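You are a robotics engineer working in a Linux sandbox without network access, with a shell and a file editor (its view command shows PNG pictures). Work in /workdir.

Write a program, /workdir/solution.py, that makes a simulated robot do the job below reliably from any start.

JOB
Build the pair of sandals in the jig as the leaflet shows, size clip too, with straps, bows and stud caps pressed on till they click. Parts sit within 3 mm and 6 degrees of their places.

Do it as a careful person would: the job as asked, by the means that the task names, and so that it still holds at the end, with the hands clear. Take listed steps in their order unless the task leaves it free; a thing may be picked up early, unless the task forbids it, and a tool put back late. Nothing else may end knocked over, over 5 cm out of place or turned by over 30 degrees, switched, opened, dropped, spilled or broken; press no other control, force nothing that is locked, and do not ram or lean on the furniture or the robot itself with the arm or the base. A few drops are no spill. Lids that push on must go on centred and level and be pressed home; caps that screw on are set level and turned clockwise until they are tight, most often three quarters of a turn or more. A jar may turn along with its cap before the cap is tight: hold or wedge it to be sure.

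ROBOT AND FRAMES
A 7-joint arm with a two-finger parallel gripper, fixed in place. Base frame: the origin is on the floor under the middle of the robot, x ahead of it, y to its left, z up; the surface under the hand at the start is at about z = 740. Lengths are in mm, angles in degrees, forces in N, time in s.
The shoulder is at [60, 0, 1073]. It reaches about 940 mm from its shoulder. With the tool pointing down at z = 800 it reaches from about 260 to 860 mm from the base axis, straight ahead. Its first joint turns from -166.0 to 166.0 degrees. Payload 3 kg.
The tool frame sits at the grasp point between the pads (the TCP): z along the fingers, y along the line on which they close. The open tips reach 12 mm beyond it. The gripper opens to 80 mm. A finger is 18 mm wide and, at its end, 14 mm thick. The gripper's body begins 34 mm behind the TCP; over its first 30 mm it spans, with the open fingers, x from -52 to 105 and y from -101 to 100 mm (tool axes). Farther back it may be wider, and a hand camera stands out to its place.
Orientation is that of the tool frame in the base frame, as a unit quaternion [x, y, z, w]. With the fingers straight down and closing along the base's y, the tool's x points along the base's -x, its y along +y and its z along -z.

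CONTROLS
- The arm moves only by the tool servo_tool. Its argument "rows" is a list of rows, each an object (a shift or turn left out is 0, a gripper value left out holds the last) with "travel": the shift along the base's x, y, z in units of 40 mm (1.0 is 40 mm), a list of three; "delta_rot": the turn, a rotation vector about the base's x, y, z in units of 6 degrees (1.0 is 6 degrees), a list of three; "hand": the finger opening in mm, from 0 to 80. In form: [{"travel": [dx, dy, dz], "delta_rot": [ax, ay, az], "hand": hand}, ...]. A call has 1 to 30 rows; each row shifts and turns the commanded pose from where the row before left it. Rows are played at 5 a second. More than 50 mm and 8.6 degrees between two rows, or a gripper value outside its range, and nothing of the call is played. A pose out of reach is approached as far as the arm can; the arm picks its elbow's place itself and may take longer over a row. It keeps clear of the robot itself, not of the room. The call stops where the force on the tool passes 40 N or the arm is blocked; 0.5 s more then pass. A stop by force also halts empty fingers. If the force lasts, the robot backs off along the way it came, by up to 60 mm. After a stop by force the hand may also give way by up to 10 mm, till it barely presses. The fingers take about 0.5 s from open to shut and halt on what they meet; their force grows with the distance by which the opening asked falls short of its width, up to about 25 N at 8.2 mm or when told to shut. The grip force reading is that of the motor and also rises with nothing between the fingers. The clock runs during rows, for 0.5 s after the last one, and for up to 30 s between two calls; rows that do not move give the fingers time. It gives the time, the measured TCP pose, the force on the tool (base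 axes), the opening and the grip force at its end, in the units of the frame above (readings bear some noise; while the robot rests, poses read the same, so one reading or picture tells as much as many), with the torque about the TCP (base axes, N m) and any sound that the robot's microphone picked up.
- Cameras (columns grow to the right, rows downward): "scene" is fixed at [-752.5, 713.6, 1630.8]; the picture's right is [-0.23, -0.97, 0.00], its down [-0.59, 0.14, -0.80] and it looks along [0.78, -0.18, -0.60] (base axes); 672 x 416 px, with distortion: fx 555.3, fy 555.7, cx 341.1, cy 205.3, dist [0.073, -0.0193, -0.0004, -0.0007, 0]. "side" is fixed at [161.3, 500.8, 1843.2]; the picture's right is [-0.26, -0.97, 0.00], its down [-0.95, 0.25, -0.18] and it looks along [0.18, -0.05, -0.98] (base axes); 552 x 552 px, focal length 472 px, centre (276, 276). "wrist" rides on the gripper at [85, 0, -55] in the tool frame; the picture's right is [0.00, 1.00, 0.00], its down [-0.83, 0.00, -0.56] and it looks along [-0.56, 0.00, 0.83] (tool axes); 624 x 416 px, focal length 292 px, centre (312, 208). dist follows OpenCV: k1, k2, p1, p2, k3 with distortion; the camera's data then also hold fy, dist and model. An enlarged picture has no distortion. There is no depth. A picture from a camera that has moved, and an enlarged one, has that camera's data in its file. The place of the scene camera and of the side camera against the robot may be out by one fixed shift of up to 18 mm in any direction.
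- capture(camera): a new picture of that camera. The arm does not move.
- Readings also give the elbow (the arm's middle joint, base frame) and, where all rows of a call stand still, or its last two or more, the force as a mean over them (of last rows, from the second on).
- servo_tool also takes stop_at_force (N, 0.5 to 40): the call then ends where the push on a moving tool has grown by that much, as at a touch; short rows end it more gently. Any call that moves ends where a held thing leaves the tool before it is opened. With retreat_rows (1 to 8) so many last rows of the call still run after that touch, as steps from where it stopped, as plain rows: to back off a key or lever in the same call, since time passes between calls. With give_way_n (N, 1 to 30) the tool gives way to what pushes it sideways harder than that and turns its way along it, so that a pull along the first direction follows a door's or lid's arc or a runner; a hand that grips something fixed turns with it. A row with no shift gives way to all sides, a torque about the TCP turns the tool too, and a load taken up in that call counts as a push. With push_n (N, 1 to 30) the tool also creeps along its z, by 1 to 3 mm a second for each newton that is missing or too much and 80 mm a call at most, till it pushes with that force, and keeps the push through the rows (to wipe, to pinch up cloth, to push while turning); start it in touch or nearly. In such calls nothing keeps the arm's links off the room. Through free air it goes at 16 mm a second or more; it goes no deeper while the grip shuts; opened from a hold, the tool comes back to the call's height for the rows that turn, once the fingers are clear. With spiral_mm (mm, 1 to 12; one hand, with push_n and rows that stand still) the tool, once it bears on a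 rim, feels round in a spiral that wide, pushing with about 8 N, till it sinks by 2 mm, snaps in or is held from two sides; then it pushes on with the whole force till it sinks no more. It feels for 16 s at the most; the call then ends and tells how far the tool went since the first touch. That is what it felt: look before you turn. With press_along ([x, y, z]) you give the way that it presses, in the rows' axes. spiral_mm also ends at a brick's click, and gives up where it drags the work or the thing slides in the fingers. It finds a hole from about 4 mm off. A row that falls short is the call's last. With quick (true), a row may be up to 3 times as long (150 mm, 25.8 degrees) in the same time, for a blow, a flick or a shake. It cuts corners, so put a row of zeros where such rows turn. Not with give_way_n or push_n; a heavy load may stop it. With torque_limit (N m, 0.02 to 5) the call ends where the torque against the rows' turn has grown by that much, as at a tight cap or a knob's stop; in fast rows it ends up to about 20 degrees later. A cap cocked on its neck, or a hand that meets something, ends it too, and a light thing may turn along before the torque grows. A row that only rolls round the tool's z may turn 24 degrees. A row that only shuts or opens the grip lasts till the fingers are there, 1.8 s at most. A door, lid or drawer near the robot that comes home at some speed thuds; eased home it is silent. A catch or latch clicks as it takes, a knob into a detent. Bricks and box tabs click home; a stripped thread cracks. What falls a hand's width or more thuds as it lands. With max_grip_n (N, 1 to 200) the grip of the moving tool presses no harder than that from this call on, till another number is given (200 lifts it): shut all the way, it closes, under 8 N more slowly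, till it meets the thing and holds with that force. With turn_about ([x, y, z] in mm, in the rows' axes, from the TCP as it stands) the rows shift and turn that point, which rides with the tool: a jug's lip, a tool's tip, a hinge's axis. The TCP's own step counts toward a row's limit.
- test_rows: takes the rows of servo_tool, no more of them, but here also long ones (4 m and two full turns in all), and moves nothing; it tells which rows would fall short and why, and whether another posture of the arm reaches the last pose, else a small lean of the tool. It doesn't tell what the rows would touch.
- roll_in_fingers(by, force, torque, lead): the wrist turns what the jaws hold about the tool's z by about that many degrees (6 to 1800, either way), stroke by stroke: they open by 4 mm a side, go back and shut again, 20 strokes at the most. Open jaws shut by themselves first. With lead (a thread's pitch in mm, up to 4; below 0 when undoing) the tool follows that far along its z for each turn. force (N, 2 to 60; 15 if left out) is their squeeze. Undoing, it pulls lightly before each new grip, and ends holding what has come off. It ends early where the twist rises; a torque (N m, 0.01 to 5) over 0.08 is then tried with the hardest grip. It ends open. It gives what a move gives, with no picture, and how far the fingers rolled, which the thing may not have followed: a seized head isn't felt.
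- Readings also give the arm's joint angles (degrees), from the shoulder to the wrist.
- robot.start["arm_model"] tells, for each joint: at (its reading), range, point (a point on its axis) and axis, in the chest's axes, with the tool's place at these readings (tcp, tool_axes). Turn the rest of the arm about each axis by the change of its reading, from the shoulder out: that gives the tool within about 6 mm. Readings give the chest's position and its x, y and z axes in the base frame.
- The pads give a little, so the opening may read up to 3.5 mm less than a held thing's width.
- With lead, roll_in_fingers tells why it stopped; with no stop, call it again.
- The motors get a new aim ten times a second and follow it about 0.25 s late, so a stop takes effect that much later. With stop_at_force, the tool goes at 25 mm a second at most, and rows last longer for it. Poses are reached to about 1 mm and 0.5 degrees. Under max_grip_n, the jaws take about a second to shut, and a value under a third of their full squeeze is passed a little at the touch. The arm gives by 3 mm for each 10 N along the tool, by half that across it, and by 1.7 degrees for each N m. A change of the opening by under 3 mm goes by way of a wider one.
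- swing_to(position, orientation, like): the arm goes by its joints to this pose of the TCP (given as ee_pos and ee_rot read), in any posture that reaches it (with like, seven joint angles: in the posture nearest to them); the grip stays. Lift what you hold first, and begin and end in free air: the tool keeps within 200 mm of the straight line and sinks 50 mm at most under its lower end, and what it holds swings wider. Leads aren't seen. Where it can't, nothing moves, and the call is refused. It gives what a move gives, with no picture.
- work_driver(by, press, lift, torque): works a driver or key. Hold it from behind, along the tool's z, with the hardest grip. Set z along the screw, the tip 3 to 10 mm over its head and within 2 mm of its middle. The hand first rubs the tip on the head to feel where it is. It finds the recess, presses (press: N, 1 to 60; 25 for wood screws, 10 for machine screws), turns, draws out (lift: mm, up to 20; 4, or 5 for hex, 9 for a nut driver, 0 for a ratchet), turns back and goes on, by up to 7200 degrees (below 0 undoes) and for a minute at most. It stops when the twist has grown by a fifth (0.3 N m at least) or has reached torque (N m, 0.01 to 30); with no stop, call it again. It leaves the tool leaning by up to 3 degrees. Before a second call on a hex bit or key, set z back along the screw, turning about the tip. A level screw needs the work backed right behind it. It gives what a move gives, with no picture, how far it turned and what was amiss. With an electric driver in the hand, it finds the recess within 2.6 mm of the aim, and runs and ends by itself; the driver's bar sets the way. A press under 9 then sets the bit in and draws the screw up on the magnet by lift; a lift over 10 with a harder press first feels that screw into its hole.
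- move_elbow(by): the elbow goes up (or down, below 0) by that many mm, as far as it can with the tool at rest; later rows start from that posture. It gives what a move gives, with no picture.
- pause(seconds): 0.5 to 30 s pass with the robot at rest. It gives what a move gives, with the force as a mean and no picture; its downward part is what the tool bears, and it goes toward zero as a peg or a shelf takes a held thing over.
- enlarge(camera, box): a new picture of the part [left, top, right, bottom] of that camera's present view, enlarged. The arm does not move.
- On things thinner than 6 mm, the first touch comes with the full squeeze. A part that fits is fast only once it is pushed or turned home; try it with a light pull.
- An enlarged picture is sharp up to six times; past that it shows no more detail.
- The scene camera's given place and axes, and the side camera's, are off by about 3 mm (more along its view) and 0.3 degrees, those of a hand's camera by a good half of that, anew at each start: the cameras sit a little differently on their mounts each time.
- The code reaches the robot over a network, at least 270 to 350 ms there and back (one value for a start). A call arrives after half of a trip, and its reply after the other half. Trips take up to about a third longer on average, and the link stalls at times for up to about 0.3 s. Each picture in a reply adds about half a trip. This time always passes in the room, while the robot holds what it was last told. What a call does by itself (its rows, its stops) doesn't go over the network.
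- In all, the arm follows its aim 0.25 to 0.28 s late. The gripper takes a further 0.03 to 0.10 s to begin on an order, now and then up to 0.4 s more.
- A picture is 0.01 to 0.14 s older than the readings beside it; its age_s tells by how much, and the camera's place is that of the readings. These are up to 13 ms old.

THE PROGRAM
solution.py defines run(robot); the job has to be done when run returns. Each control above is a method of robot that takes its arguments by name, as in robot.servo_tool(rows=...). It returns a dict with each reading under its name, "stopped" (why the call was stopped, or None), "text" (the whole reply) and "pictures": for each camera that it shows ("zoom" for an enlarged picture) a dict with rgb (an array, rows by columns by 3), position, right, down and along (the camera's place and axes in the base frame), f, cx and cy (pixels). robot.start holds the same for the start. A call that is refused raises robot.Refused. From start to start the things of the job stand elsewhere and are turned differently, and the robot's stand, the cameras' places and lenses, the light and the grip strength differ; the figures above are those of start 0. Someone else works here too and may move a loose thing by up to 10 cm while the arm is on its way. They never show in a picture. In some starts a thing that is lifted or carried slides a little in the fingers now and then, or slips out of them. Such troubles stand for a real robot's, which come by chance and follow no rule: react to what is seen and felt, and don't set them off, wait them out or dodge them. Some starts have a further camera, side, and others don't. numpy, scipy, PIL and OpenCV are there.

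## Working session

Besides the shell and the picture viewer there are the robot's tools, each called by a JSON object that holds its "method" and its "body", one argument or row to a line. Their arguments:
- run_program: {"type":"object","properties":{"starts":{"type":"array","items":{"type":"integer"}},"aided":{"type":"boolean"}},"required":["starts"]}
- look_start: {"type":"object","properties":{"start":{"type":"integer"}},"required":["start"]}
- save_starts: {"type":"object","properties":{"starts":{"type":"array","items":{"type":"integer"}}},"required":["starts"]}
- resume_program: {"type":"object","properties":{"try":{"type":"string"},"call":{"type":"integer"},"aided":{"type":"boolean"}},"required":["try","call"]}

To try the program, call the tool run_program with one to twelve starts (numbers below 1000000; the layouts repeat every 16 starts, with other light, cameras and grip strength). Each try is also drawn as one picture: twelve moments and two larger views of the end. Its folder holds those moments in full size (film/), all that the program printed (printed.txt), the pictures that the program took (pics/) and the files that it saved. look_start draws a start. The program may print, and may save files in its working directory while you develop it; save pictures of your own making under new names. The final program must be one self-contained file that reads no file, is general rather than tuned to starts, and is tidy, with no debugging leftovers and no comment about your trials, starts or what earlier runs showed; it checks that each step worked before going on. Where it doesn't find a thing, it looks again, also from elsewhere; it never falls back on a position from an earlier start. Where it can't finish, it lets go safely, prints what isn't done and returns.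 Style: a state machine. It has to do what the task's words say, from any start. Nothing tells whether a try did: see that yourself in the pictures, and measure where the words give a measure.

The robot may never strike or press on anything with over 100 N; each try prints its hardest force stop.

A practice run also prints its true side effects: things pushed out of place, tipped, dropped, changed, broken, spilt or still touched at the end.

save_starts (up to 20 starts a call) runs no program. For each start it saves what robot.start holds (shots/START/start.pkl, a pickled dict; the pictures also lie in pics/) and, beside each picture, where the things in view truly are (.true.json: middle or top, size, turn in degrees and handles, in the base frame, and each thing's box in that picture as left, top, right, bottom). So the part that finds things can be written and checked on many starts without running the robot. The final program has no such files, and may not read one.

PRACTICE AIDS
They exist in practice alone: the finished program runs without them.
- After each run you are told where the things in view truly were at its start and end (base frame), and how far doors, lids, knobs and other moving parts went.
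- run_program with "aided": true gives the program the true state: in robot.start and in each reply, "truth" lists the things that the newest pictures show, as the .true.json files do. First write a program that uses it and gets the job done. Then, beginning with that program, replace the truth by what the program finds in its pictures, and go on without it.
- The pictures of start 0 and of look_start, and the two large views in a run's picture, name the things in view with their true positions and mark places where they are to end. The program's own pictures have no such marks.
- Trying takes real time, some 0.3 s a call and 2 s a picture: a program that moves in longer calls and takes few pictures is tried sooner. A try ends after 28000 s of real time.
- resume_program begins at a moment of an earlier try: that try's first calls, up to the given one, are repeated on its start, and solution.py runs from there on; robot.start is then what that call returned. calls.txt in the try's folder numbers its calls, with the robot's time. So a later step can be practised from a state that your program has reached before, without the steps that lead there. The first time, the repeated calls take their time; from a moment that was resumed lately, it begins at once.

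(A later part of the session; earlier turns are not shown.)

```bash
cd /workdir && wc -l src/* && cat build.py && cat src/a_shapes.py
```

```text
   446 src/a_shapes.py
   476 src/b_vision.py
   561 src/c_plan.py
   208 src/d_hand.py
   579 src/e_machine.py
   137 src/z_debug.py
  2407 total
import glob,sys,textwrap,os
core=''.join(open(f).read() for f in sorted(glob.glob('/workdir/src/[a-y]_*.py'))).rstrip()+'\n'
dbg=open('/workdir/src/z_debug.py').read()
open('/workdir/dev/core.py','w').write(core+dbg+'\n__all__=[k for k in globals() if not k.startswith("__")]\n')
if 'final' in sys.argv: open('/workdir/solution.py','w').write(core)
elif 'debug' in sys.argv:
    ex='\n'.join(open(a).read() if os.path.exists(a) else a for a in sys.argv[2:])
    open('/workdir/solution.py','w').write(core+dbg.replace('    #EXTRA',textwrap.indent(ex,'    ')))
"""Builds the pair of sandals in the jig, in the leaflet's order.

The hand camera finds the jig, is calibrated on it and then finds the parts by
fitting their outlines. Each part is gripped in a way that suits both where it
lies and where it goes (or is laid down and gripped anew), measured in the
fingers, pressed home under a force guard and checked by ear and by eye.

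Lengths are in mm, angles in degrees, forces in N. Poses are 4 x 4 matrices.
"""
from collections import namedtuple
from dataclasses import dataclass
from enum import Enum, auto
from functools import cached_property
from typing import NamedTuple

import cv2
import numpy as np
from numpy.linalg import inv, norm
from scipy import ndimage
from scipy.spatial import ConvexHull
from scipy.spatial.transform import Rotation

# ---------------------------------------------------------------- poses

UP = np.array([0., 0., 1.])
LEFT, RIGHT = -1, 1


def pose(position=(0, 0, 0), rotation=np.eye(3)):
    position, rotation = np.asarray(position, float), np.asarray(rotation, float)
    out = np.zeros(np.broadcast_shapes(position.shape[:-1], rotation.shape[:-2]) + (4, 4))
    out[..., :3, :3], out[..., :3, 3], out[..., 3, 3] = rotation, position, 1
    return out


def shift(x=0., y=0., z=0.):
    return pose(np.stack(np.broadcast_arrays(x, y, z), -1))


def turn(x=0., y=0., z=0.):
    """The pose, or poses, of a rotation vector."""
    vector = np.stack(np.broadcast_arrays(x, y, z), -1).astype(float)
    matrix = Rotation.from_rotvec(vector.reshape(-1, 3), degrees=True).as_matrix()
    return pose(rotation=matrix.reshape(vector.shape + (3,)))


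def turn_between(start, end):
    """The rotation vector, in base axes, that takes one pose to the other."""
    return Rotation.from_matrix(end[..., :3, :3] @ np.swapaxes(start[..., :3, :3], -1, -2)).as_rotvec(degrees=True)


def tipping(start, end):
    """The shortest rotation vector that takes one direction to the other."""
    axis = np.cross(start, end)
    return unit(axis) * np.degrees(np.arctan2(norm(axis, axis=-1), dot(start, end)))[..., None]


def tilt(frame):
    """The angle between a pose's z and straight up."""
    return np.degrees(np.arccos(np.clip(frame[..., 2, 2], -1, 1)))


def about(point, rotation):
    return pose(point) @ rotation @ pose(-np.asarray(point))


def apply(frame, points):
    """One point or a list of points, under one pose or many."""
    points = np.asarray(points, float)
    if points.ndim == 1:
        return frame[..., :3, :3] @ points + frame[..., :3, 3]
    return points @ np.swapaxes(frame[..., :3, :3], -1, -2) + frame[..., None, :3, 3]


def unit(vectors):
    return vectors / np.maximum(norm(vectors, axis=-1, keepdims=True), 1e-9)


def dot(a, b):
    return (a * b).sum(-1)


def wrap(angle, low=-180.):
    return (angle - low) % 360 + low


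def grid(*axes):
    """All combinations of the given values, one flat array for each axis."""
    return [g.ravel() for g in np.meshgrid(*axes, indexing='ij')]


def spread_out(points, count):
    """So many of the points, as far from each other as can be."""
    gap = norm(points - points.mean(0), axis=1)
    chosen = []
    for _ in range(min(count, len(points))):
        chosen.append(points[gap.argmax()])
        gap = np.minimum(gap if len(chosen) > 1 else np.inf, norm(points - chosen[-1], axis=1))
    return np.array(chosen)


def even_steps(corners, step=None, count=None):
    """Evenly spaced points along a line through the corners, as seen from above: so far apart, or so many."""
    corners = np.array(corners)
    along = np.r_[0, np.cumsum(norm(np.diff(corners[:, :2], axis=0), axis=1))]
    places = np.linspace(0, along[-1], count or int(along[-1] / step) + 2)
    return np.column_stack([np.interp(places, along, values) for values in corners.T])


DOWN = turn(y=180)

# ---------------------------------------------------------------- shapes
# A shape is a union of convex solids, each given by its corners. Its origin is at
# its foot as built in, with x across the sandal and y toward the toe.

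SOLE_ROWS = np.array([  # y, least x, greatest x of the left sole
    (-79.9, -2.8, 2.8), (-79.2, -5.8, 5.8), (-77.8, -9.5, 9.5), (-75.7, -13.3, 13.3), (-73, -16.5, 16.5),
    (-70, -19, 19), (-66, -21.4, 21.4), (-61, -23.3, 23.3), (-56, -24.4, 24.4), (-45, -25.1, 25.1),
    (-32, -25.3, 25), (-21, -25.2, 24.7), (-12, -25.6, 24.7), (-5, -26.8, 25), (4, -28.2, 26.2),
    (14, -29.1, 28), (23, -29.4, 29.6), (30, -29.1, 29.8), (37, -27.9, 29.8), (44, -26, 29.6),
    (51, -22.7, 28.8), (57, -18.8, 27.6), (62, -14.5, 25.8), (66, -10.4, 23.5), (69.5, -6.1, 20.6),
    (72, -2.1, 17.6), (73.7, 1.9, 14.3), (74.5, 4.8, 11.5)])
SLOTS = {'toe': (22.8, 32.5), 'instep': (18.5, -4.5), 'heel': (18., -42.5)}
PIN_Y = 57.5
JIG_HALF, JIG_TOP = 98.05, 15.
POCKET = {side: shift(48 * side, 2.5, 12) for side in (LEFT, RIGHT)}
BAND = 3.


def box(x0, x1, y0, y1, z0, z1):
    return np.column_stack(grid((x0, x1), (y0, y1), (z0, z1))).astype(float)


def circle(radius, x=0., y=0., corners=20):
    angle = np.arange(corners) * 2 * np.pi / corners
    return np.c_[x + radius * np.cos(angle), y + radius * np.sin(angle)]


def oblong(half_x, half_y, x=0., y=0.):
    return np.array([(-1, -1), (1, -1), (1, 1), (-1, 1)]) * (half_x, half_y) + (x, y)


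def prism(polygon, *levels, axis=2):
    return np.vstack([np.insert(np.asarray(polygon, float), axis, level, axis=1) for level in levels])


def lathe(profile, y=0.):
    return np.vstack([prism(circle(radius, 0, y), z) for radius, z in profile])


def mirrored(solids, by=(-1, 1, 1)):
    return solids + [solid * by for solid in solids]


def ribbon(path, low, high, axis):
    """A band along a flat path, one solid for each stretch."""
    path = np.array(path, float)
    side = unit(np.diff(path, axis=0))[:, ::-1] * (1, -1) * BAND / 2
    following = np.r_[side[1:], side[-1:]]
    return [prism([a - n, a + n, b - n, b + n, b - m, b + m], low, high, axis=axis)
            for a, b, n, m in zip(path, path[1:], side, following)]


def tab(x):
    return np.r_[prism(oblong(1.5, 5, x), 1.8, 14), prism(oblong(.63, 3.8, x), 0)]


def skin(solids, spacing):
    """Points all over the surface of the solids, their corners among them."""
    points = [np.vstack(solids)]
    for solid in solids:
        for a, b, c in solid[ConvexHull(solid).simplices]:
            s, t = grid(*(np.linspace(0, 1, int(2 * norm(end - a) / spacing) + 2) for end in (b, c)))
            points.append((a + np.outer(s, b - a) + np.outer(t, c - a))[s + t <= 1])
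    points = np.vstack(points)
    return points[np.unique(np.round(points / spacing), axis=0, return_index=True)[1]]


def sole_outline(side, rows=SOLE_ROWS):
    """Counter-clockwise outline of a sole, or of a stretch of it."""
    outline = np.r_[rows[:, [2, 0]], rows[::-1, [1, 0]]]
    return outline if side == LEFT else outline[::-1] * (-1, 1)


@dataclass(frozen=True)
class Hold:
    """Where the pads may pinch a shape."""
    spin: float  # 90 to close along the shape's x, 0 along its y
    point: tuple
    width: float
    cost: float = 0.
    seats: bool = True  # whether it is firm enough to press the part home
    skew: float = 0.  # how far askew they may come onto a thin wall, which then swings round between them
    cant: float = 0.  # a further turn of the closing line, about the shape's y
    gap: float = 1.3  # how far the fingertips stay off what is under them
    leeway: float = 7.  # by how much a thing under the shape may be wider than it, as drawn, and fit between the fingers

    @property
    def opening(self):
        return self.width + 10 + self.skew / 2

    @cached_property
    def frame(self):
        """The pose at the hold whose y is the closing line."""
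        return pose(self.point) @ turn(y=self.cant) @ turn(z=self.spin)

    @property
    def axis(self):
        return self.frame[:3, 1]


class Rest(NamedTuple):
    """A way for a shape to lie on the table."""
    x: float = 0.  # its turn from upright about its x
    y: float = 0.
    basin: float = 0.  # from how far askew it falls into this way when it is let go


class Shape:
    """The model of one kind of thing: its look, its ways to rest and its places to be held."""

    def __init__(self, name, colour, solids, pits=(), rims=(), brinks=(), socket=False, holds=(), rests=(Rest(),),
                 spins=(0,), side=None, shoulders=0., perches=()):
        self.name, self.colour, self.solids, self.holds, self.side = name, colour, solids, holds, side
        self.shoulders = shoulders  # how far apart the fingertips are to press on it from above
        self.perches = perches  # the headings in which it can lie on a rail of the racks
        about_x, about_y, self.basins = np.transpose(rests)
        self.rests = turn(about_x, about_y)
        self.twins = turn(z=np.array(spins))
        self.corners = np.vstack(solids)
        self.centre = (self.corners.min(0) + self.corners.max(0)) / 2
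        self.radius = norm(self.corners - self.centre, axis=1).max()
        self.small = self.radius < 25
        inner = np.vstack([s + np.clip(.6 * (s.mean(0) - s), -1.5, 1.5) for s in solids])
        self.probes = [(colour, spread_out(inner, 36))]
        if pits:
            self.probes.append(('pit', np.repeat([pit.mean(0) for pit in pits], 4, axis=0)))
        self.creases = self.creases_of([] if rims else solids)
        self.rims = self.rims_of([prism(circle(2.8)[::-1], 0)] if socket else pits or rims)
        self.rim_colour, self.rim_face = colour if rims else 'pit', -UP if socket else UP
        self.brinks = self.rims_of(brinks)
        self.skin = skin(solids, max(3., self.radius / 12))

    @cached_property
    def planes(self):
        return [np.unique(ConvexHull(solid).equations.round(6), axis=0) for solid in self.solids]

    @cached_property
    def fine_skin(self):
        """Points close together, just under the surface."""
        return skin([solid + .06 * (solid.mean(0) - solid) for solid in self.solids], self.radius / 9)

    @staticmethod
    def creases_of(solids):
        """Both ends and both face normals of each edge."""
        creases = [np.zeros((0, 4, 3))]
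        for solid in solids:
            hull = ConvexHull(solid)
            normal = hull.equations[:, :3]
            for k in range(3):
                other = hull.neighbors[:, k]
                real = (other > np.arange(len(other))) & (dot(normal, normal[other]) < .99999)
                ends = solid[np.delete(hull.simplices, k, axis=1)]
                creases.append(np.concatenate([ends, normal[:, None], normal[other, None]], 1)[real])
        return np.concatenate(creases)

    @staticmethod
    def rims_of(loops):
        """Both ends and the outward direction of each edge of flat loops that have the face on their left."""
        rims = [np.zeros((0, 3, 3))]
        for loop in loops:
            end = np.roll(loop, -1, axis=0)
            rims.append(np.stack([loop, end, np.cross(unit(end - loop), UP)], 1))
        return np.concatenate(rims)

    def middle(self, frame):
        return apply(frame, self.centre)

    def centroid(self, frame):
        return apply(frame, self.skin.mean(0))

    def bottom(self, frame):
        return apply(frame, self.corners)[..., 2].min(-1)

    def placed(self, frame):
        return [apply(frame, solid) for solid in self.solids]

    def stage(self, frame):
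        """The number of the way to rest that a pose is most like. The later ones take more regripping."""
        ups = (self.rests[:, None] @ self.twins)[..., 2, :3]
        return dot(ups, frame[..., None, None, 2, :3]).max(-1).argmax(-1)

    def twin_nearest(self, frame, other):
        """Of the poses that look like this one, the one that is turned most like the other."""
        twins = frame @ self.twins
        return twins[norm(turn_between(twins, other), axis=1).argmin()]

    def apart(self, frame, other):
        """Distance and angle between two poses of the shape."""
        if len(self.twins) > 2:
            angle = norm(tipping(frame[:3, 2], other[:3, 2]))
        else:
            angle = norm(turn_between(self.twin_nearest(frame, other), other))
        return norm(self.middle(frame) - self.middle(other)), angle


def make_sole(name, colour, thickness, side):
    cuts = [0, 10, 11, 12, 13, 14, 15, 16, len(SOLE_ROWS) - 1]
    solids = [prism(sole_outline(side, SOLE_ROWS[a:b + 1]), 0, thickness) for a, b in zip(cuts, cuts[1:])]
    stations = ((.3, -20, 50, 0, True), (0, -40, 50.2, 6, True), (-.2, 24, 59, 6, False), (.6, 4, 56.8, 9, False),
                (0, -58, 49.7, 12, False), (-.9, 44, 58, 12, False))
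    holds = [Hold(90, (x * side, y, min(np.ceil(thickness) - 1.5, 8)), width, cost, seats, gap=.6, leeway=-3)
             for x, y, width, cost, seats in stations]
    pits = []
    if name == 'outsole':
        solids += [lathe([(2.5, thickness), (2.5, 22.7), (1.7, 23.5)], y) for y in (-PIN_Y, PIN_Y)]
        holds += [Hold(0, (0, y, 17), 5, 16, False) for y in (-PIN_Y, PIN_Y)]
    else:
        pits = [oblong(2, 5.5, sign * x, y) for x, y in SLOTS.values() for sign in (-1, 1)]
        pits += [circle(2.9, 0, y, 12) for y in (-PIN_Y, PIN_Y)]
    return Shape(name, colour, solids, [prism(pit[::-1], thickness) for pit in pits],
                 brinks=[prism(sole_outline(side), thickness)], holds=holds, side=side, perches=(0,))


def make_arch(name, path, width, boss, stud_top, waist, shoulders, capsized):
    top = path[-1][1]
    solids = mirrored([tab(path[0][0])] + ribbon(path, -width / 2, width / 2, axis=1))
    solids.append(lathe([(boss, top), (boss, stud_top - 4.1)]))
    solids.append(lathe([(2.5, stud_top - 4.1), (2.5, stud_top - .8), (1.7, stud_top)]))
    across = 2 * max(x for x, _ in path) + BAND
    holds = [Hold(90, (0, 0, waist), across), Hold(0, (0, 0, top), width, 1)]
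    holds += [Hold(0, (sign * path[-4][0], 0, path[-4][1]), width, 6) for sign in (-1, 1)]
    holds += [Hold(90, (sign * path[0][0], 0, 9), BAND, 14, False, 20) for sign in (-1, 1)]
    x, z = max(path, key=sum)
    holds += [Hold(90, (sign * x, 0, z), BAND + 1.5, 20, False, 20, cant=-45 * sign) for sign in (-1, 1)]
    holds += [Hold(90, (0, 0, top + 2.4), 8, 24, False, 14, cant=90)]
    rests = [Rest(), Rest(x=88, basin=42), Rest(y=capsized)]
    return Shape(name, 'black', solids, holds=holds, rests=rests, spins=(0, 180), shoulders=shoulders,
                 perches=(75, 90, 105))


def make_heel_strap():
    leg = ribbon([(18, 14), (18, 16.9), (21, 24.9), (22.5, 33), (22.5, 39)], -7, 7, axis=1)
    band = ribbon([(22.5, 7), (22.5, -23.4), (21.1, -28.8), (16.5, -33.8), (10.7, -36), (0, -36)], 39, 50.8, axis=2)
    holds = [Hold(90, (0, -1, 43), 48), Hold(90, (0, -14, 45), 48, 3)]
    holds += [Hold(90, (x, -1, 43), BAND, 8, False, 30) for x in (-22.5, 22.5)]
    holds += [Hold(0, (x, 0, 25), 14, 14, False) for x in (-21, 21)]
    holds += [Hold(90, (x, y, 45), 11.8, 20, False, cant=90) for x, y in ((-22.5, -18), (22.5, -18), (0, -36))]
    holds += [Hold(0, (0, -36, 45), BAND, 24, False, 20)]
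    rests = [Rest(x=49.06, basin=56), Rest(x=180, basin=42), Rest(x=-90, basin=42), Rest(y=81.5), Rest(y=-81.5)]
    return Shape('heel strap', 'black', mirrored([tab(18)] + leg + band), holds=holds, rests=rests, shoulders=34)


def make_bow():
    outer = np.array([(4, 3.7), (14.2, 7.5), (15.3, 7.05), (15.8, 6)])
    inner = np.array([(4, 2.9), (14.2, 6.7), (15, 6)])
    wing = np.vstack(mirrored([prism(outer, 1.1, 7.9), prism(inner, .3, 8.7)], (1, -1, 1)))
    knot = lathe([(5.84, 0), (5.84, 9.34), (5.42, 10.32), (4.44, 10.74)])
    holds = [Hold(90, (0, 0, 5.5), 31.6), Hold(0, (0, 0, 5.5), 11.7, 4)]
    holds += [Hold(spin, (0, 0, 5.5), width, 8, False) for spin, width in ((65, 33.7), (115, 33.7), (45, 31.6), (135, 31.6))]
    holds += [Hold(90, (x, 0, z), width, 14, False, 20, cant=90) for x, z, width in ((0, 5.4, 10.8), (-15, 4.5, 8.4), (15, 4.5, 8.4))]
    return Shape('bow', 'magenta', mirrored([wing]) + [knot], socket=True, holds=holds,
                 rests=[Rest(x, basin=28) for x in (0, 90, 180)], spins=(0, 180))


def make_cap():
    dome = lathe([(7, 0), (7, 8.2), (6, 9.25), (4.5, 10.4), (2.3, 11.3)])
    holds = [Hold(90, (0, 0, 5.5), 14), Hold(90, (0, 0, 5.6), 11.3, 14, False, 20, cant=90)]
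    return Shape('stud cap', 'gold', [dome], socket=True, holds=holds,
                 rests=[Rest(x, basin=28) for x in (0, 90, 180)], spins=range(0, 360, 20))


def make_clip():
    leg = np.r_[box(-6, 6, 2.08, 5.5, 1.2, 10.4), box(-6, 6, 2.88, 5.5, 0, 0)]
    back = np.r_[box(-6, 6, -5.5, 5.5, 10.4, 13.4), box(-5.3, 5.3, -4.8, 4.8, 14.1, 14.1)]
    holds = [Hold(0, (0, 0, 8), 11), Hold(90, (0, 0, 8), 12, 2)]
    holds += [Hold(spin, (0, 0, 8), 16, 8, False) for spin in (47, 133)]
    holds += [Hold(90, (0, 0, 7), 14.1, 14, False, 20, cant=90)]
    return Shape('size clip', 'gold', mirrored([leg], (1, -1, 1)) + [back], holds=holds,
                 rests=[Rest(x, y, 28) for x, y in ((0, 0), (90, 0), (0, 90), (180, 0))], spins=(0, 180))


def make_jig():
    rims = [prism(oblong(JIG_HALF, JIG_HALF), JIG_TOP)]
    for side, pocket in POCKET.items():
        outline = sole_outline(side)
        outward = unit(np.roll(outline, -1, 0) - np.roll(outline, 1, 0))[:, ::-1] * (1, -1)
        rims.append(prism((outline + .8 * outward + pocket[:2, 3])[::-1], JIG_TOP))
    return Shape('jig', 'teal', [prism(oblong(JIG_HALF, JIG_HALF), 0, JIG_TOP)], rims=rims)


JIG = make_jig()
OUTSOLE, MIDSOLE, FOOTBED = ({side: make_sole(*kind, side) for side in (LEFT, RIGHT)}
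                             for kind in (('outsole', 'white', 6.4), ('midsole', 'cork', 12), ('footbed', 'rose', 5)))
TOE_STRAP = make_arch('toe strap', [(22.8, 14), (22.8, 17.9), (25.28, 22.3), (25.1, 26.4), (23, 30.2), (19.1, 33.4),
                                    (13.7, 35.85), (7.14, 37.4), (0, 37.9)], 16, 7, 44.3, 24, 37, 152)
INSTEP_STRAP = make_arch('instep strap', [(18.5, 14), (18.5, 17.8), (21.15, 25.1), (21.1, 31.1), (20.25, 35.6),
                                          (18, 40.5), (15.35, 43.6), (11.66, 46.65), (5.95, 49.1), (0, 49.8)],
                         14, 6, 56.2, 28, 22, 142)
HEEL_STRAP, BOW, CAP, CLIP = make_heel_strap(), make_bow(), make_cap(), make_clip()

Step = namedtuple('Step', 'shape side host seat depth clicks')
Step.__doc__ = 'A part, the part that takes it, its seat in that part and how deep it goes in.'


def leaflet_steps():
    def pair(make):
        return [make(side) for side in (LEFT, RIGHT)]

    def strap(shape, slot):
        return pair(lambda s: Step(shape, s, FOOTBED[s], shift(0, SLOTS[slot][1], -9), 14, True))

    return (pair(lambda s: Step(OUTSOLE[s], s, JIG, POCKET[s], 3, False))
            + pair(lambda s: Step(MIDSOLE[s], s, OUTSOLE[s], shift(z=7), 16.5, False))
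            + pair(lambda s: Step(FOOTBED[s], s, MIDSOLE[s], shift(z=12), 4.5, False))
            + strap(TOE_STRAP, 'toe') + strap(INSTEP_STRAP, 'instep') + strap(HEEL_STRAP, 'heel')
            + pair(lambda s: Step(BOW, s, TOE_STRAP, shift(z=40.2), 4.2, True))
            + pair(lambda s: Step(CAP, s, INSTEP_STRAP, shift(z=52.2), 4.2, True))
            + [Step(CLIP, LEFT, HEEL_STRAP, shift(0, -36, 40.4), 10.4, False)])


STEPS = leaflet_steps()
FAMILIES = [list(OUTSOLE.values()), list(MIDSOLE.values()), list(FOOTBED.values()),
            [TOE_STRAP, INSTEP_STRAP, HEEL_STRAP], [BOW], [CAP, CLIP]]


def family_of(shape):
    """The shapes that this one may be mistaken for."""
    return next(family for family in FAMILIES if shape in family)


TIP = 12.3


def finger_solids(opening):
    """Both fingers in the tool frame."""
    pad = np.r_[box(-9, 9, 0, 14.5, -6, 10), box(-8, 8, 0, 13, TIP, TIP)]
    shank = np.r_[box(-9.5, 9.5, 6, 16, -6, -6), box(-11, 11, 4, 27, -36, -36)]
    return mirrored([pad + (0, opening / 2, 0), shank + (0, opening / 2, 0)], (1, -1, 1))


HAND_SOLIDS = [np.r_[box(-20, 20, -101, 101, -34, -34), box(-32, 32, -103, 103, -95, -95)],
               box(-52, -31, -25, 25, -100, -46), box(70, 105, -16, 16, -78, -42), box(25, 90, -14, 14, -100, -70),
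               box(-45, 45, -103, 103, -150, -95), box(-55, 55, -55, 55, -265, -150)]
FOREARM_SOLIDS = [prism(circle(58), -130, 130, axis=1), prism(circle(65), -260, 0, axis=0)]  # x runs to the wrist
```

```bash
cd /workdir && cat src/b_vision.py
```

```text
# ---------------------------------------------------------------- pictures

CAMERA = pose((85, 0, -55), np.array([(0, 1, 0), unit(np.array([-125., 0, -85])), unit(np.array([-85., 0, 125]))]).T)


class Eye:
    """What is learnt about the hand camera: how it sits on its mount, and how the table looks to it."""

    def __init__(self):
        self.mount = np.eye(4)
        self.table_colour = None


class View:
    """One picture of the hand camera."""

    def __init__(self, picture, eye, opening):
        self.rgb, self.eye, self.opening, self.focal = picture['rgb'], eye, opening, picture['f']
        self.size = np.array(self.rgb.shape[1::-1])
        self.middle = np.array([picture['cx'], picture['cy']]) - .5
        self.given = pose(picture['position'], np.array([picture[k] for k in ('right', 'down', 'along')]).T)
        self.tool = self.given @ inv(CAMERA)
        self.layers = {}

    @property
    def camera(self):
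        return self.given @ self.eye.mount

    def project(self, points):
        camera = self.camera
        local = (points - camera[:3, 3]) @ camera[:3, :3]
        return local[..., :2] / np.maximum(local[..., 2:], 5) * self.focal + self.middle

    def grain(self, point):
        """Millimetres for each pixel at a point."""
        camera = self.camera
        return max((point - camera[:3, 3]) @ camera[:3, 2], 20) / self.focal

    def on_level(self, pixels, z):
        """Where the rays through the pixels meet a level plane."""
        camera = self.camera
        rays = np.insert((np.asarray(pixels, float) - self.middle) / self.focal, 2, 1, axis=-1) @ camera[:3, :3].T
        return camera[:3, 3] + rays * (z - camera[2, 3]) / np.minimum(rays[..., 2:], -.05)

    def cover(self, solids):
        """The mask of what the solids hide."""
        mask, to_camera = np.zeros(self.rgb.shape[:2], np.uint8), inv(self.camera)
        for solid in solids:
            local = apply(to_camera, solid)
            ahead = local[:, 2] > 10
            if not ahead.all():
                front, back = local[ahead][:, None], local[~ahead]
                cuts = front + (back - front) * (front[..., 2:] - 10) / (front - back)[..., 2:]
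                local = np.vstack([local[ahead], *cuts])
            if len(local):
                pixels = np.round((local[:, :2] / local[:, 2:] * self.focal + self.middle) * 16)
                cv2.fillConvexPoly(mask, cv2.convexHull(pixels.astype(np.int32)), 1, shift=4)
        return mask

    def clear_of(self, solids=(), fingers=True):
        """The mask of where neither the fingers nor the solids are in the way."""
        hand = [apply(self.tool, solid) for solid in finger_solids(self.opening)] if fingers else []
        mask = 1 - cv2.dilate(self.cover(hand + list(solids)), np.ones((7, 7), np.uint8))
        mask[:3], mask[-3:], mask[:, :3], mask[:, -3:] = 0, 0, 0, 0
        return mask

    def layer(self, name):
        """A picture that is worked out from this one: the likeness to a colour, or one of its sources."""
        if name not in self.layers:
            self.layers[name] = self.make_layer(name)
        return self.layers[name]

    def make_layer(self, name):
        if name == 'open':
            return self.clear_of()
        if name == 'balanced':
            return cv2.GaussianBlur((self.rgb / self.eye.table_colour).astype(np.float32), (0, 0), .7) + .05
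        red, green, blue = cv2.split(self.layer('balanced'))
        if name == 'lightness':
            return np.log(red + green)
        a, b = np.log(red / green), np.log(blue / green)
        margins = {
            'table': lambda: [(.11 - abs(b - a + .01)) / .03, (.07 - abs(a + b)) / .03, (green - .5) / .1],
            'teal': lambda: [(-.17 - a) / .05, (-.09 - a - b) / .05, (b + .08) / .05, (green - .45) / .1],
            'white': lambda: [(b - a - .1 * green + .025) / .03, (a + .16) / .03, (green - .45) / .1,
                              (.1 - a - b) / .04],
            'cork': lambda: [(a - b - .2) / .08, (.16 - abs(1.4 * a + b)) / .06],
            'rose': lambda: [(a + b - .11) / .05, (a - .05) / .04, (.42 - a) / .08],
            'magenta': lambda: [(a + b - .5) / .12, (b - .08) / .06],
            'gold': lambda: [(-.22 - b - 1.6 * a) / .1, (a + .12) / .05],
            'black': lambda: [(.43 + .5 * np.clip(b - a, -.4, .1) + 2 * np.clip(b - a - .1, 0, .2) - green) / .08,
                              (red + blue - 2 * green + .06) / .03, np.maximum((a + .185) / .03, (.33 - green) / .05)],
        }[name]()
        margin = np.minimum.reduce(margins)
        if name == 'black':
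            thin_lines = cv2.morphologyEx(self.layer('lightness'), cv2.MORPH_BLACKHAT, np.ones((7, 7), np.uint8))
            margin = np.maximum(margin, (thin_lines - .3) / .1)
        return np.clip(.5 + .5 * margin, 0, 1)

    def spots(self, colour, grain):
        """The mask of a colour, less the areas that are too broad for a part of that colour."""
        def disc(size):
            return cv2.getStructuringElement(cv2.MORPH_RECT, (int(size / grain) | 1,) * 2)

        if colour == 'pit':
            dark = cv2.morphologyEx(self.layer('lightness'), cv2.MORPH_BLACKHAT, disc(9)) > .4
            _, labels, stats, _ = cv2.connectedComponentsWithStats(dark.astype(np.uint8))
            small = (stats[:, 2:4].max(1) * grain < 18) & (stats[:, 4] * grain ** 2 > 6)
            return (small[labels] & dark).astype(np.uint8)
        mask = (self.layer(colour) > .5).astype(np.uint8)
        broad = cv2.morphologyEx(mask, cv2.MORPH_OPEN, disc(30 if colour in ('black', 'gold') else 200),
                                 borderType=cv2.BORDER_CONSTANT, borderValue=0)
        return mask & (1 - cv2.dilate(broad, disc(6)))


def sample(image, pixels, smooth=True):
    """The values of an image at pixel places of any shape; zero outside it."""
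    flat = pixels.reshape(-1, 2).astype(np.float32)
    padded = np.resize(flat, (len(flat) // 512 + 1, 512, 2))
    values = cv2.remap(image, padded, None, cv2.INTER_LINEAR if smooth else cv2.INTER_NEAREST)
    return values.reshape((-1,) + image.shape[2:])[:len(flat)].reshape(pixels.shape[:-1] + image.shape[2:])


# ---------------------------------------------------------------- fitting outlines

SHINY = ('gold', 'magenta')
Edges = namedtuple('Edges', 'points normals offsets found trust')
Match = namedtuple('Match', 'score shape frame')


def dots_along(view, starts, ends, outward, count):
    """Evenly spaced points on edges, their pixels, their outward normals in the picture and their edge's number."""
    first, last = view.project(starts), view.project(ends)
    length = norm(last - first, axis=1) + 1e-9
    total = np.cumsum(length)
    spacing = max(1.5, length.sum() / count)
    at = np.arange(spacing / 2, length.sum(), spacing)
    edge = np.searchsorted(total, at).clip(0, len(total) - 1)
    points = ends[edge] + (starts - ends)[edge] * ((total[edge] - at) / length[edge])[:, None]
    pixels = view.project(points)
    normals = unit(last - first)[edge, ::-1] * (1, -1)
    normals *= np.sign(dot(normals, view.project(points + .1 * outward[edge]) - pixels))[:, None]
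    return points, pixels, normals, edge


def find_edges(view, pixels, normals, reach, colour, sheen):
    """How far along each normal the colour ends, and whether it does. It may pale over a breadth of sheen pixels."""
    step = max(.5, reach / 14)
    lag = int(round(2 / step)) or 1
    count = int(reach / step) + 1
    along = np.arange(-count - lag, count + lag + 1) * step
    places = pixels[:, None] + normals[:, None] * along[:, None]
    layer = view.layer('lightness' if colour == 'pit' else colour)
    likeness = [sample(layer, places - normals[:, None] * inward) for inward in np.linspace(0, sheen, 4 if sheen else 1)]
    drop = np.clip(np.max(likeness, 0)[:, :-2 * lag] - likeness[0][:, 2 * lag:], 0, .6)
    tint = sample(view.layer('balanced'), places) + 1e-3
    tint = tint / tint.sum(-1, keepdims=True) if colour in SHINY else tint ** 2
    slope = norm(ndimage.gaussian_filter1d(tint, max(.7 / step, .6), axis=1, order=1), axis=-1)[:, lag:-lag]
    along = along[lag:-lag]
    strength = drop * slope
    best = (strength ** .5 * np.exp(-.7 * (along / reach) ** 2))[:, 1:-1].argmax(1) + 1
    before, peak, after = (strength[np.arange(len(best)), best + k] for k in (-1, 0, 1))
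    between = np.clip(.5 * (before - after) / np.minimum(before - 2 * peak + after, -1e-9), -1, 1)
    return along[best] + step * between, drop[np.arange(len(best)), best] > .25


def trace(shape, frame, view, clear, reach):
    """Compares a shape's outline, and the rims on its top, with a picture."""
    eye = apply(inv(frame), view.camera[:3, 3])
    sight = unit(eye - shape.creases[:, 0])
    facing = dot(shape.creases[:, 2:], sight[:, None])
    outline = facing[:, 0] * facing[:, 1] < 0
    if len(shape.brinks):
        outline &= shape.creases[:, :2, 2].min(1) > 0
    brinks = shape.brinks[dot(shape.brinks[:, 2], unit(eye - shape.brinks[:, 0])) > .1]
    rims = shape.rims[unit(eye - shape.rims[:, 0]) @ shape.rim_face > .2]
    creases, squareness = shape.creases[outline], facing[outline].max(1)
    glossy = np.clip((squareness - .15) / .2, .1, 1) if shape.colour == 'black' else np.ones(len(creases))
    groups = [(creases, unit(creases[:, 2] + creases[:, 3]), glossy, shape.colour, True),
              (rims, rims[:, 2], np.full(len(rims), 1.5), shape.rim_colour, False),
              (brinks, brinks[:, 2], np.full(len(brinks), .4), 'pit', False)]
    grain = view.grain(shape.middle(frame))
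    reach = max(2., reach / grain)
    parts = [Edges(np.zeros((0, 3)), np.zeros((0, 2)), np.zeros(0), np.zeros(0, bool), np.zeros(0))]
    for edges, outward, trust, colour, is_outline in groups:
        if not len(edges):
            continue
        points, pixels, normals, edge = dots_along(view, apply(frame, edges[:, 0]), apply(frame, edges[:, 1]),
                                                   outward @ frame[:3, :3].T, 200 + 20 * len(shape.solids))
        keep = sample(clear, pixels, False) > 0
        if is_outline and keep.any():
            body = view.cover(shape.placed(frame))
            keep &= (sample(body, pixels + 1.6 * normals, False) | sample(body, pixels + 3 * normals, False)) == 0
        if keep.any():
            offsets, found = find_edges(view, pixels[keep], normals[keep], reach, colour, 2.4 / grain * (colour in SHINY))
            parts.append(Edges(points[keep], normals[keep], offsets, found, trust[edge[keep]]))
    return Edges(*map(np.concatenate, zip(*parts)))


def edge_slopes(view, edges, pivot):
    """How each edge point moves along its normal, in pixels, for a shift and for a turn about the pivot."""
    camera = view.camera
    local = (edges.points - camera[:3, 3]) @ camera[:3, :3]
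    depth = local[:, 2:]
    slope = np.c_[edges.normals, -dot(edges.normals, local[:, :2] / depth)] * view.focal / depth @ camera[:3, :3].T
    return np.c_[slope, np.radians(np.cross(edges.points - pivot, slope))]


def robust_step(slopes, misses, weights, scale, stiffness, gone):
    """One least-squares step that discounts outliers and is drawn back toward the start."""
    step = np.zeros(slopes.shape[1])
    for widening in (2, 1, 1):
        w = weights / (1 + ((misses - slopes @ step) / (scale * widening)) ** 2)
        step = np.linalg.solve(slopes.T * w @ slopes + np.diag(stiffness), slopes.T @ (w * misses) - stiffness * gone)
    return step


def refine(shape, frame, views, spread, reach=4., clear=None, axes=np.eye(3)):
    """Fits a pose to pictures. spread is how far it may be off, along and about the given axes."""
    clear = clear or [view.layer('open') for view in views]
    stiffness, gone = 1 / np.square(np.array(spread, float)), np.zeros(6)
    both = np.kron(np.eye(2), axes)
    score = 0.
    for span in [*reach * .6 ** np.arange(max(1, np.log(reach / .7) / .51)), .8, .8]:
        pivot, rows = shape.middle(frame), []
        for view, mask in zip(views, clear):
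            edges, grain = trace(shape, frame, view, mask, span), view.grain(pivot)
            noise = np.full(len(edges.trust), .12 + .3 * grain)
            share = edges.trust * min(1, 40 / max(len(noise), 1))
            rows.append((edge_slopes(view, edges, pivot) @ both * grain, edges.offsets * grain, edges.found, share, noise))
        slopes, misses, found, share, noise = map(np.concatenate, zip(*rows))
        if found.sum() < 8:
            return Match(0., shape, frame)
        step = robust_step(slopes, misses, found * share / noise ** 2, np.maximum(noise, span / 4), stiffness, gone)
        gone += step
        move = both @ step
        frame = pose(move[:3]) @ about(pivot, turn(*move[3:])) @ frame
        agrees = found * np.exp(-.5 * ((misses - slopes @ step) / (2 * noise)) ** 2)
        score = agrees @ share / (share.sum() + 2)
    return Match(score, shape, frame)


def shading(match, views):
    """How well the faces that are turned up are the bright ones in the pictures, from -1 to 1."""
    shape, agreement = match.shape, []
    for view in views:
        eye = apply(inv(match.frame), view.camera[:3, 3])
        rays = shape.fine_skin - eye
        nearest, upness = np.full(len(rays), np.inf), np.zeros(len(rays))
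        for planes in shape.planes:
            closing = rays @ planes[:, :3].T
            reach = -(planes[:, :3] @ eye + planes[:, 3]) / closing
            enters, leaves = np.where(closing < 0, reach, 0), np.where(closing > 0, reach, np.inf)
            hit = enters.max(1) < np.minimum(leaves.min(1), nearest)
            nearest[hit], upness[hit] = enters[hit].max(1), planes[enters[hit].argmax(1), :3] @ match.frame[2, :3]
        lightness = sample(view.layer('lightness'), view.project(apply(match.frame, shape.fine_skin)))
        agreement.append(unit(upness - upness.mean()) @ unit(lightness - lightness.mean()))
    return np.mean(agreement)


def calibrate(eye, jig, views):
    """Fits the jig's pose and the camera's place on its mount to pictures of the jig."""
    stiffness = 1 / np.square([30, 30, 30, .2, .2, 10, 4, 4, 4, .5, .5, .5])
    gone = np.zeros(12)
    for span in (8, 5, 3, 2, 1, 1, 1):
        rows = []
        for view in views:
            edges, grain = trace(JIG, jig, view, view.layer('open'), span), view.grain(jig[:3, 3])
            camera = view.camera
            own = -edge_slopes(view, edges, camera[:3, 3]) @ np.kron(np.eye(2), camera[:3, :3])
            slopes = np.c_[edge_slopes(view, edges, jig[:3, 3]), own] * grain
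            rows.append((slopes, edges.offsets * grain, edges.found / (.15 + .3 * grain) ** 2))
        step = robust_step(*map(np.concatenate, zip(*rows)), span / 4, stiffness, gone)
        gone += step
        jig = pose(step[:3]) @ about(jig[:3, 3], turn(*step[3:6])) @ jig
        eye.mount = eye.mount @ pose(step[6:9]) @ turn(*step[9:])
    return jig


# ---------------------------------------------------------------- finding things

LEVEL = (20, 20, 4, .2, .2, 30)
FREE = (20, 20, 10, 20, 20, 30)


def find_jig(view, table):
    """The best match for the jig in one picture, or None."""
    mask = cv2.morphologyEx((view.layer('teal') > .5).astype(np.uint8), cv2.MORPH_OPEN, np.ones((3, 3), np.uint8))
    matches = []
    for contour in cv2.findContours(mask, cv2.RETR_EXTERNAL, cv2.CHAIN_APPROX_SIMPLE)[0]:
        plan = view.on_level(contour[:, 0], table + JIG_TOP)[:, :2]
        (x, y), sides, angle = cv2.minAreaRect(plan.astype(np.float32))
        if min(sides) > .7 * JIG_HALF and 1.3 * JIG_HALF < max(sides) < 3 * JIG_HALF:
            matches += [refine(JIG, shift(x, y, table) @ turn(z=angle + quarter), [view], (30, 30, 20, .1, .1, 10), 10)
                        for quarter in range(0, 360, 90)]
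    return max(matches, key=lambda match: match.score, default=None)


class Search:
    """Looks for parts in a set of pictures, in whatever way they lie.

    Known parts of the same colour are blanked out, but for soles in the jig: what is sought may lie on them.
    """

    def __init__(self, views, bench, known):
        self.views, self.bench, self.table = views, bench, bench.table
        self.floors = [part for part in known if part.shape.side and bench.on_jig(part)]
        self.screens = bench.screens + solids_of(part for part in known if part not in self.floors)
        self.masks, self.fields, self.clears = {}, {}, {}

    def clear(self, view):
        if view not in self.clears:
            self.clears[view] = view.clear_of(self.screens)
        return self.clears[view]

    def mask(self, view, colour):
        if (view, colour) not in self.masks:
            grain = view.grain(view.on_level(view.size / 2, self.table + 20))
            self.masks[view, colour] = view.spots(colour, grain) & self.clear(view)
        return self.masks[view, colour]

    def field(self, view, colour):
        """For each pixel: how far the colour is, that distance's slopes, and whether the pixel is in the clear."""
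        if (view, colour) not in self.fields:
            clear = self.clear(view)
            gap = cv2.distanceTransform(clear & (1 - self.mask(view, colour)), cv2.DIST_L2, 5)
            down, right = np.gradient(cv2.GaussianBlur(gap, (0, 0), 1))
            self.fields[view, colour] = np.dstack([gap, right, down, clear])
        return self.fields[view, colour]

    def seeing(self, point):
        views = [view for view in self.views if sample(self.clear(view), view.project(point), False)]
        return sorted(views, key=lambda view: norm(view.camera[:3, 3] - point))[:4]

    def seeds(self, shape):
        """Places where the pictures agree on a patch of the shape's colour and size, the strongest first."""
        bench = self.bench
        x, y = bench.x[::2, ::2], bench.y[::2, ::2]
        pitted = len(shape.probes) > 1
        blur = .35 * shape.radius / (2 * bench.CELL)
        lifts = (10, 28) if shape.side else (7, 22, 40)
        places = np.array([apply(bench.jig, np.dstack([x, y, np.full_like(x, lift)])) for lift in lifts])
        shown, seen = np.zeros((2,) + places.shape[:3], np.float32)
        for view in self.views:
            pixels = view.project(places)
            mask = self.mask(view, shape.colour) & bench.backdrop(view)
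            shown += sample(widen(mask, 2) & self.mask(view, 'pit') if pitted else mask, pixels, False)
            seen += sample(self.clear(view), pixels, False)
        share = shown / np.maximum(seen, 1) * bench.usable[::2, ::2] * (abs(x) < bench.WORK_HALF)
        patch = np.array([cv2.GaussianBlur(level, (0, 0), 1.2 if pitted else blur) for level in share])
        if pitted:
            patch = self.pattern_of(np.tanh(patch / .08), shape.probes[-1][1][::4] - shape.centre)
        reach = int(2 * blur) | 3
        peaks = patch == ndimage.maximum_filter(patch, (5 if shape.small or shape.side else 1, reach, reach))
        peaks &= patch > (.5 if pitted else .1)
        return places[peaks][np.argsort(-patch[peaks])[:30]]

    def pattern_of(self, levels, points):
        """For each cell, how well the plans show all the points round it, in their best turn."""
        best = np.zeros_like(levels)
        for turned in apply(turn(z=np.arange(0, 360, 10)), points):
            cells = np.round(turned[:, 1::-1] / (2 * self.bench.CELL)).astype(int)
            best = np.maximum(best, sum(np.roll(levels, -cell, (1, 2)) for cell in cells) / len(cells))
        return best

    def draw_in(self, shape, frames, views, spread):
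        """Pulls many guesses at once into the shape's colour; gives them and how far off they remain."""
        stiffness = 1 / np.square(np.array(spread, float))
        for slack in (12, 8, 6, 4, 3, 2, 2, 1.5, 1.5):
            pivots = shape.middle(frames)
            matrix, pull = np.tile(np.diag(stiffness + .02), (len(frames), 1, 1)), np.zeros((len(frames), 6))
            cost, count = np.full(len(frames), 12.), np.full(len(frames), 3.)
            for colour, probes in shape.probes:
                points = apply(frames, probes)
                for view in views:
                    camera = view.camera
                    pixels = view.project(points)
                    field = sample(self.field(view, colour), pixels)
                    gap = field[..., 0] * view.grain(pivots.mean(0))
                    slope = np.dstack([field[..., 1:3], -dot(field[..., 1:3], pixels - view.middle) / view.focal])
                    slope = slope @ camera[:3, :3].T
                    slope = np.dstack([slope, np.radians(np.cross(points - pivots[:, None], slope))])
                    weighted = np.swapaxes(slope / (1 + (gap[..., None] / slack) ** 2), 1, 2)
                    matrix += weighted @ slope
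                    pull -= (weighted @ gap[..., None])[..., 0]
                    cost += np.minimum(gap, 4).sum(1)
                    count += field[..., 3].sum(1)
            step = np.linalg.solve(matrix, pull[..., None])[..., 0]
            step[:, 3:5] *= spread[3] > 1
            frames = pose(step[:, :3]) @ about(pivots, turn(*step[:, 3:].T)) @ frames
        return frames, cost / count + np.maximum(self.table - 3 - shape.bottom(frames), 0) * .1

    def guesses(self, shape, seed):
        """The shape in each of its ways to rest, turned all round, at a seed."""
        frames = []
        for rest in shape.rests:
            upright = abs(rest[2, 2]) > .99
            turns = np.arange(0, 360 / (len(shape.twins) if upright else 1), 30 if shape.small else 20)
            turned = turn(z=turns) @ rest
            turned = pose(seed - shape.centroid(turned)) @ turned
            frames.append(shift(z=np.maximum(self.table - shape.bottom(turned), 0)) @ turned)
        return np.concatenate(frames)

    def match(self, shape, seed, tries, odd_poses=()):
        """The pose of the shape, near a seed, that fits the pictures best."""
        best, views = Match(0., shape, np.eye(4)), self.seeing(seed)
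        if not views:
            return best
        clear = [self.clear(view) for view in views]
        frames = self.guesses(shape, seed)
        for spread, handicap, more in ((LEVEL, 0, ()), (FREE, .12 if shape.small else .04, odd_poses)):
            frames, costs = self.draw_in(shape, np.array([*frames, *more]), views, spread)
            costs += np.linspace(0, .05, len(costs))
            tried = []
            for k in np.argsort(costs):
                if len(tried) == tries or costs[k] > min(2.2, costs.min() + .5):
                    break
                if all(shape.apart(frames[k], other)[1] > 14 for other in tried):
                    tried.append(frames[k])
                    found = refine(shape, frames[k], views, spread, 3, clear)
                    score = found.score - handicap - self.unrest(found) - 1.5 * max(self.hidden(found, views) - .4, 0)
                    if shape.colour == 'gold' and score > .2:
                        score += .4 * (shading(found, views) - .4)
                    if score > best.score:
                        best = found._replace(score=score)
        return best

    def identify(self, part):
        """The best match for a part among all that it could be, in close pictures."""
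        seed, matches = part.shape.centroid(part.frame), []
        tumbled = pose(rotation=Rotation.random(400, 0).as_matrix())
        for shape in family_of(part.shape):
            if shape.small:
                matches.append(self.match(shape, seed, 36))
            elif shape.side:
                matches.append(self.match(shape, seed, 4, [part.frame]))
            else:
                matches.append(self.match(shape, seed, 8, pose(seed - shape.centroid(tumbled)) @ tumbled))
        return max(matches, key=lambda match: match.score)

    def hidden(self, match, views):
        """The share of a match that the pictures do not show."""
        points = apply(match.frame, match.shape.skin)
        return 1 - np.mean([sample(self.clear(view), view.project(points), False) for view in views])

    def unrest(self, match):
        """A handicap for a match that could not lie so or, if it is small, hovers."""
        if not self.bench.bears(match) or any(norm((match.frame - part.frame)[:3, 3]) < 4 for part in self.floors):
            return 1
        lift = match.shape.bottom(match.frame) - self.table
        gap = abs(lift - self.bench.LEVELS).min() if match.shape.small else -lift
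        slack = .7 + min(view.grain(match.frame[:3, 3]) for view in self.views)
        return .08 * np.clip(gap - slack, 0, 2)

    def confirms(self, part):
        """Whether a part still lies as it did."""
        views = self.seeing(part.middle)
        clear = [self.clear(view) for view in views]
        return bool(views) and refine(part.shape, part.frame, views, [.6] * 6, 1.5, clear).score > .55

    def find(self, shapes, found):
        """Matches for shapes of one colour all over the bench, no two in one place, nor where one was found before."""
        matches = [self.match(shape, seed, 3) for seed in self.seeds(shapes[0]) for shape in shapes]
        kept = []
        for match in sorted(matches, key=lambda match: -match.score):
            if match.score > .3 and not (overlaps(match, kept, .45) or overlaps(match, found, .15)):
                kept.append(match)
        return kept


def overlaps(match, others, share):
    """Whether a match lies so near to any of the others, by a share of their sizes, that it claims the same thing."""
    middle = match.shape.middle(match.frame)
    return any(norm(middle - other.shape.middle(other.frame)) < share * min(match.shape.radius + other.shape.radius, 66)
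               for other in others)
```

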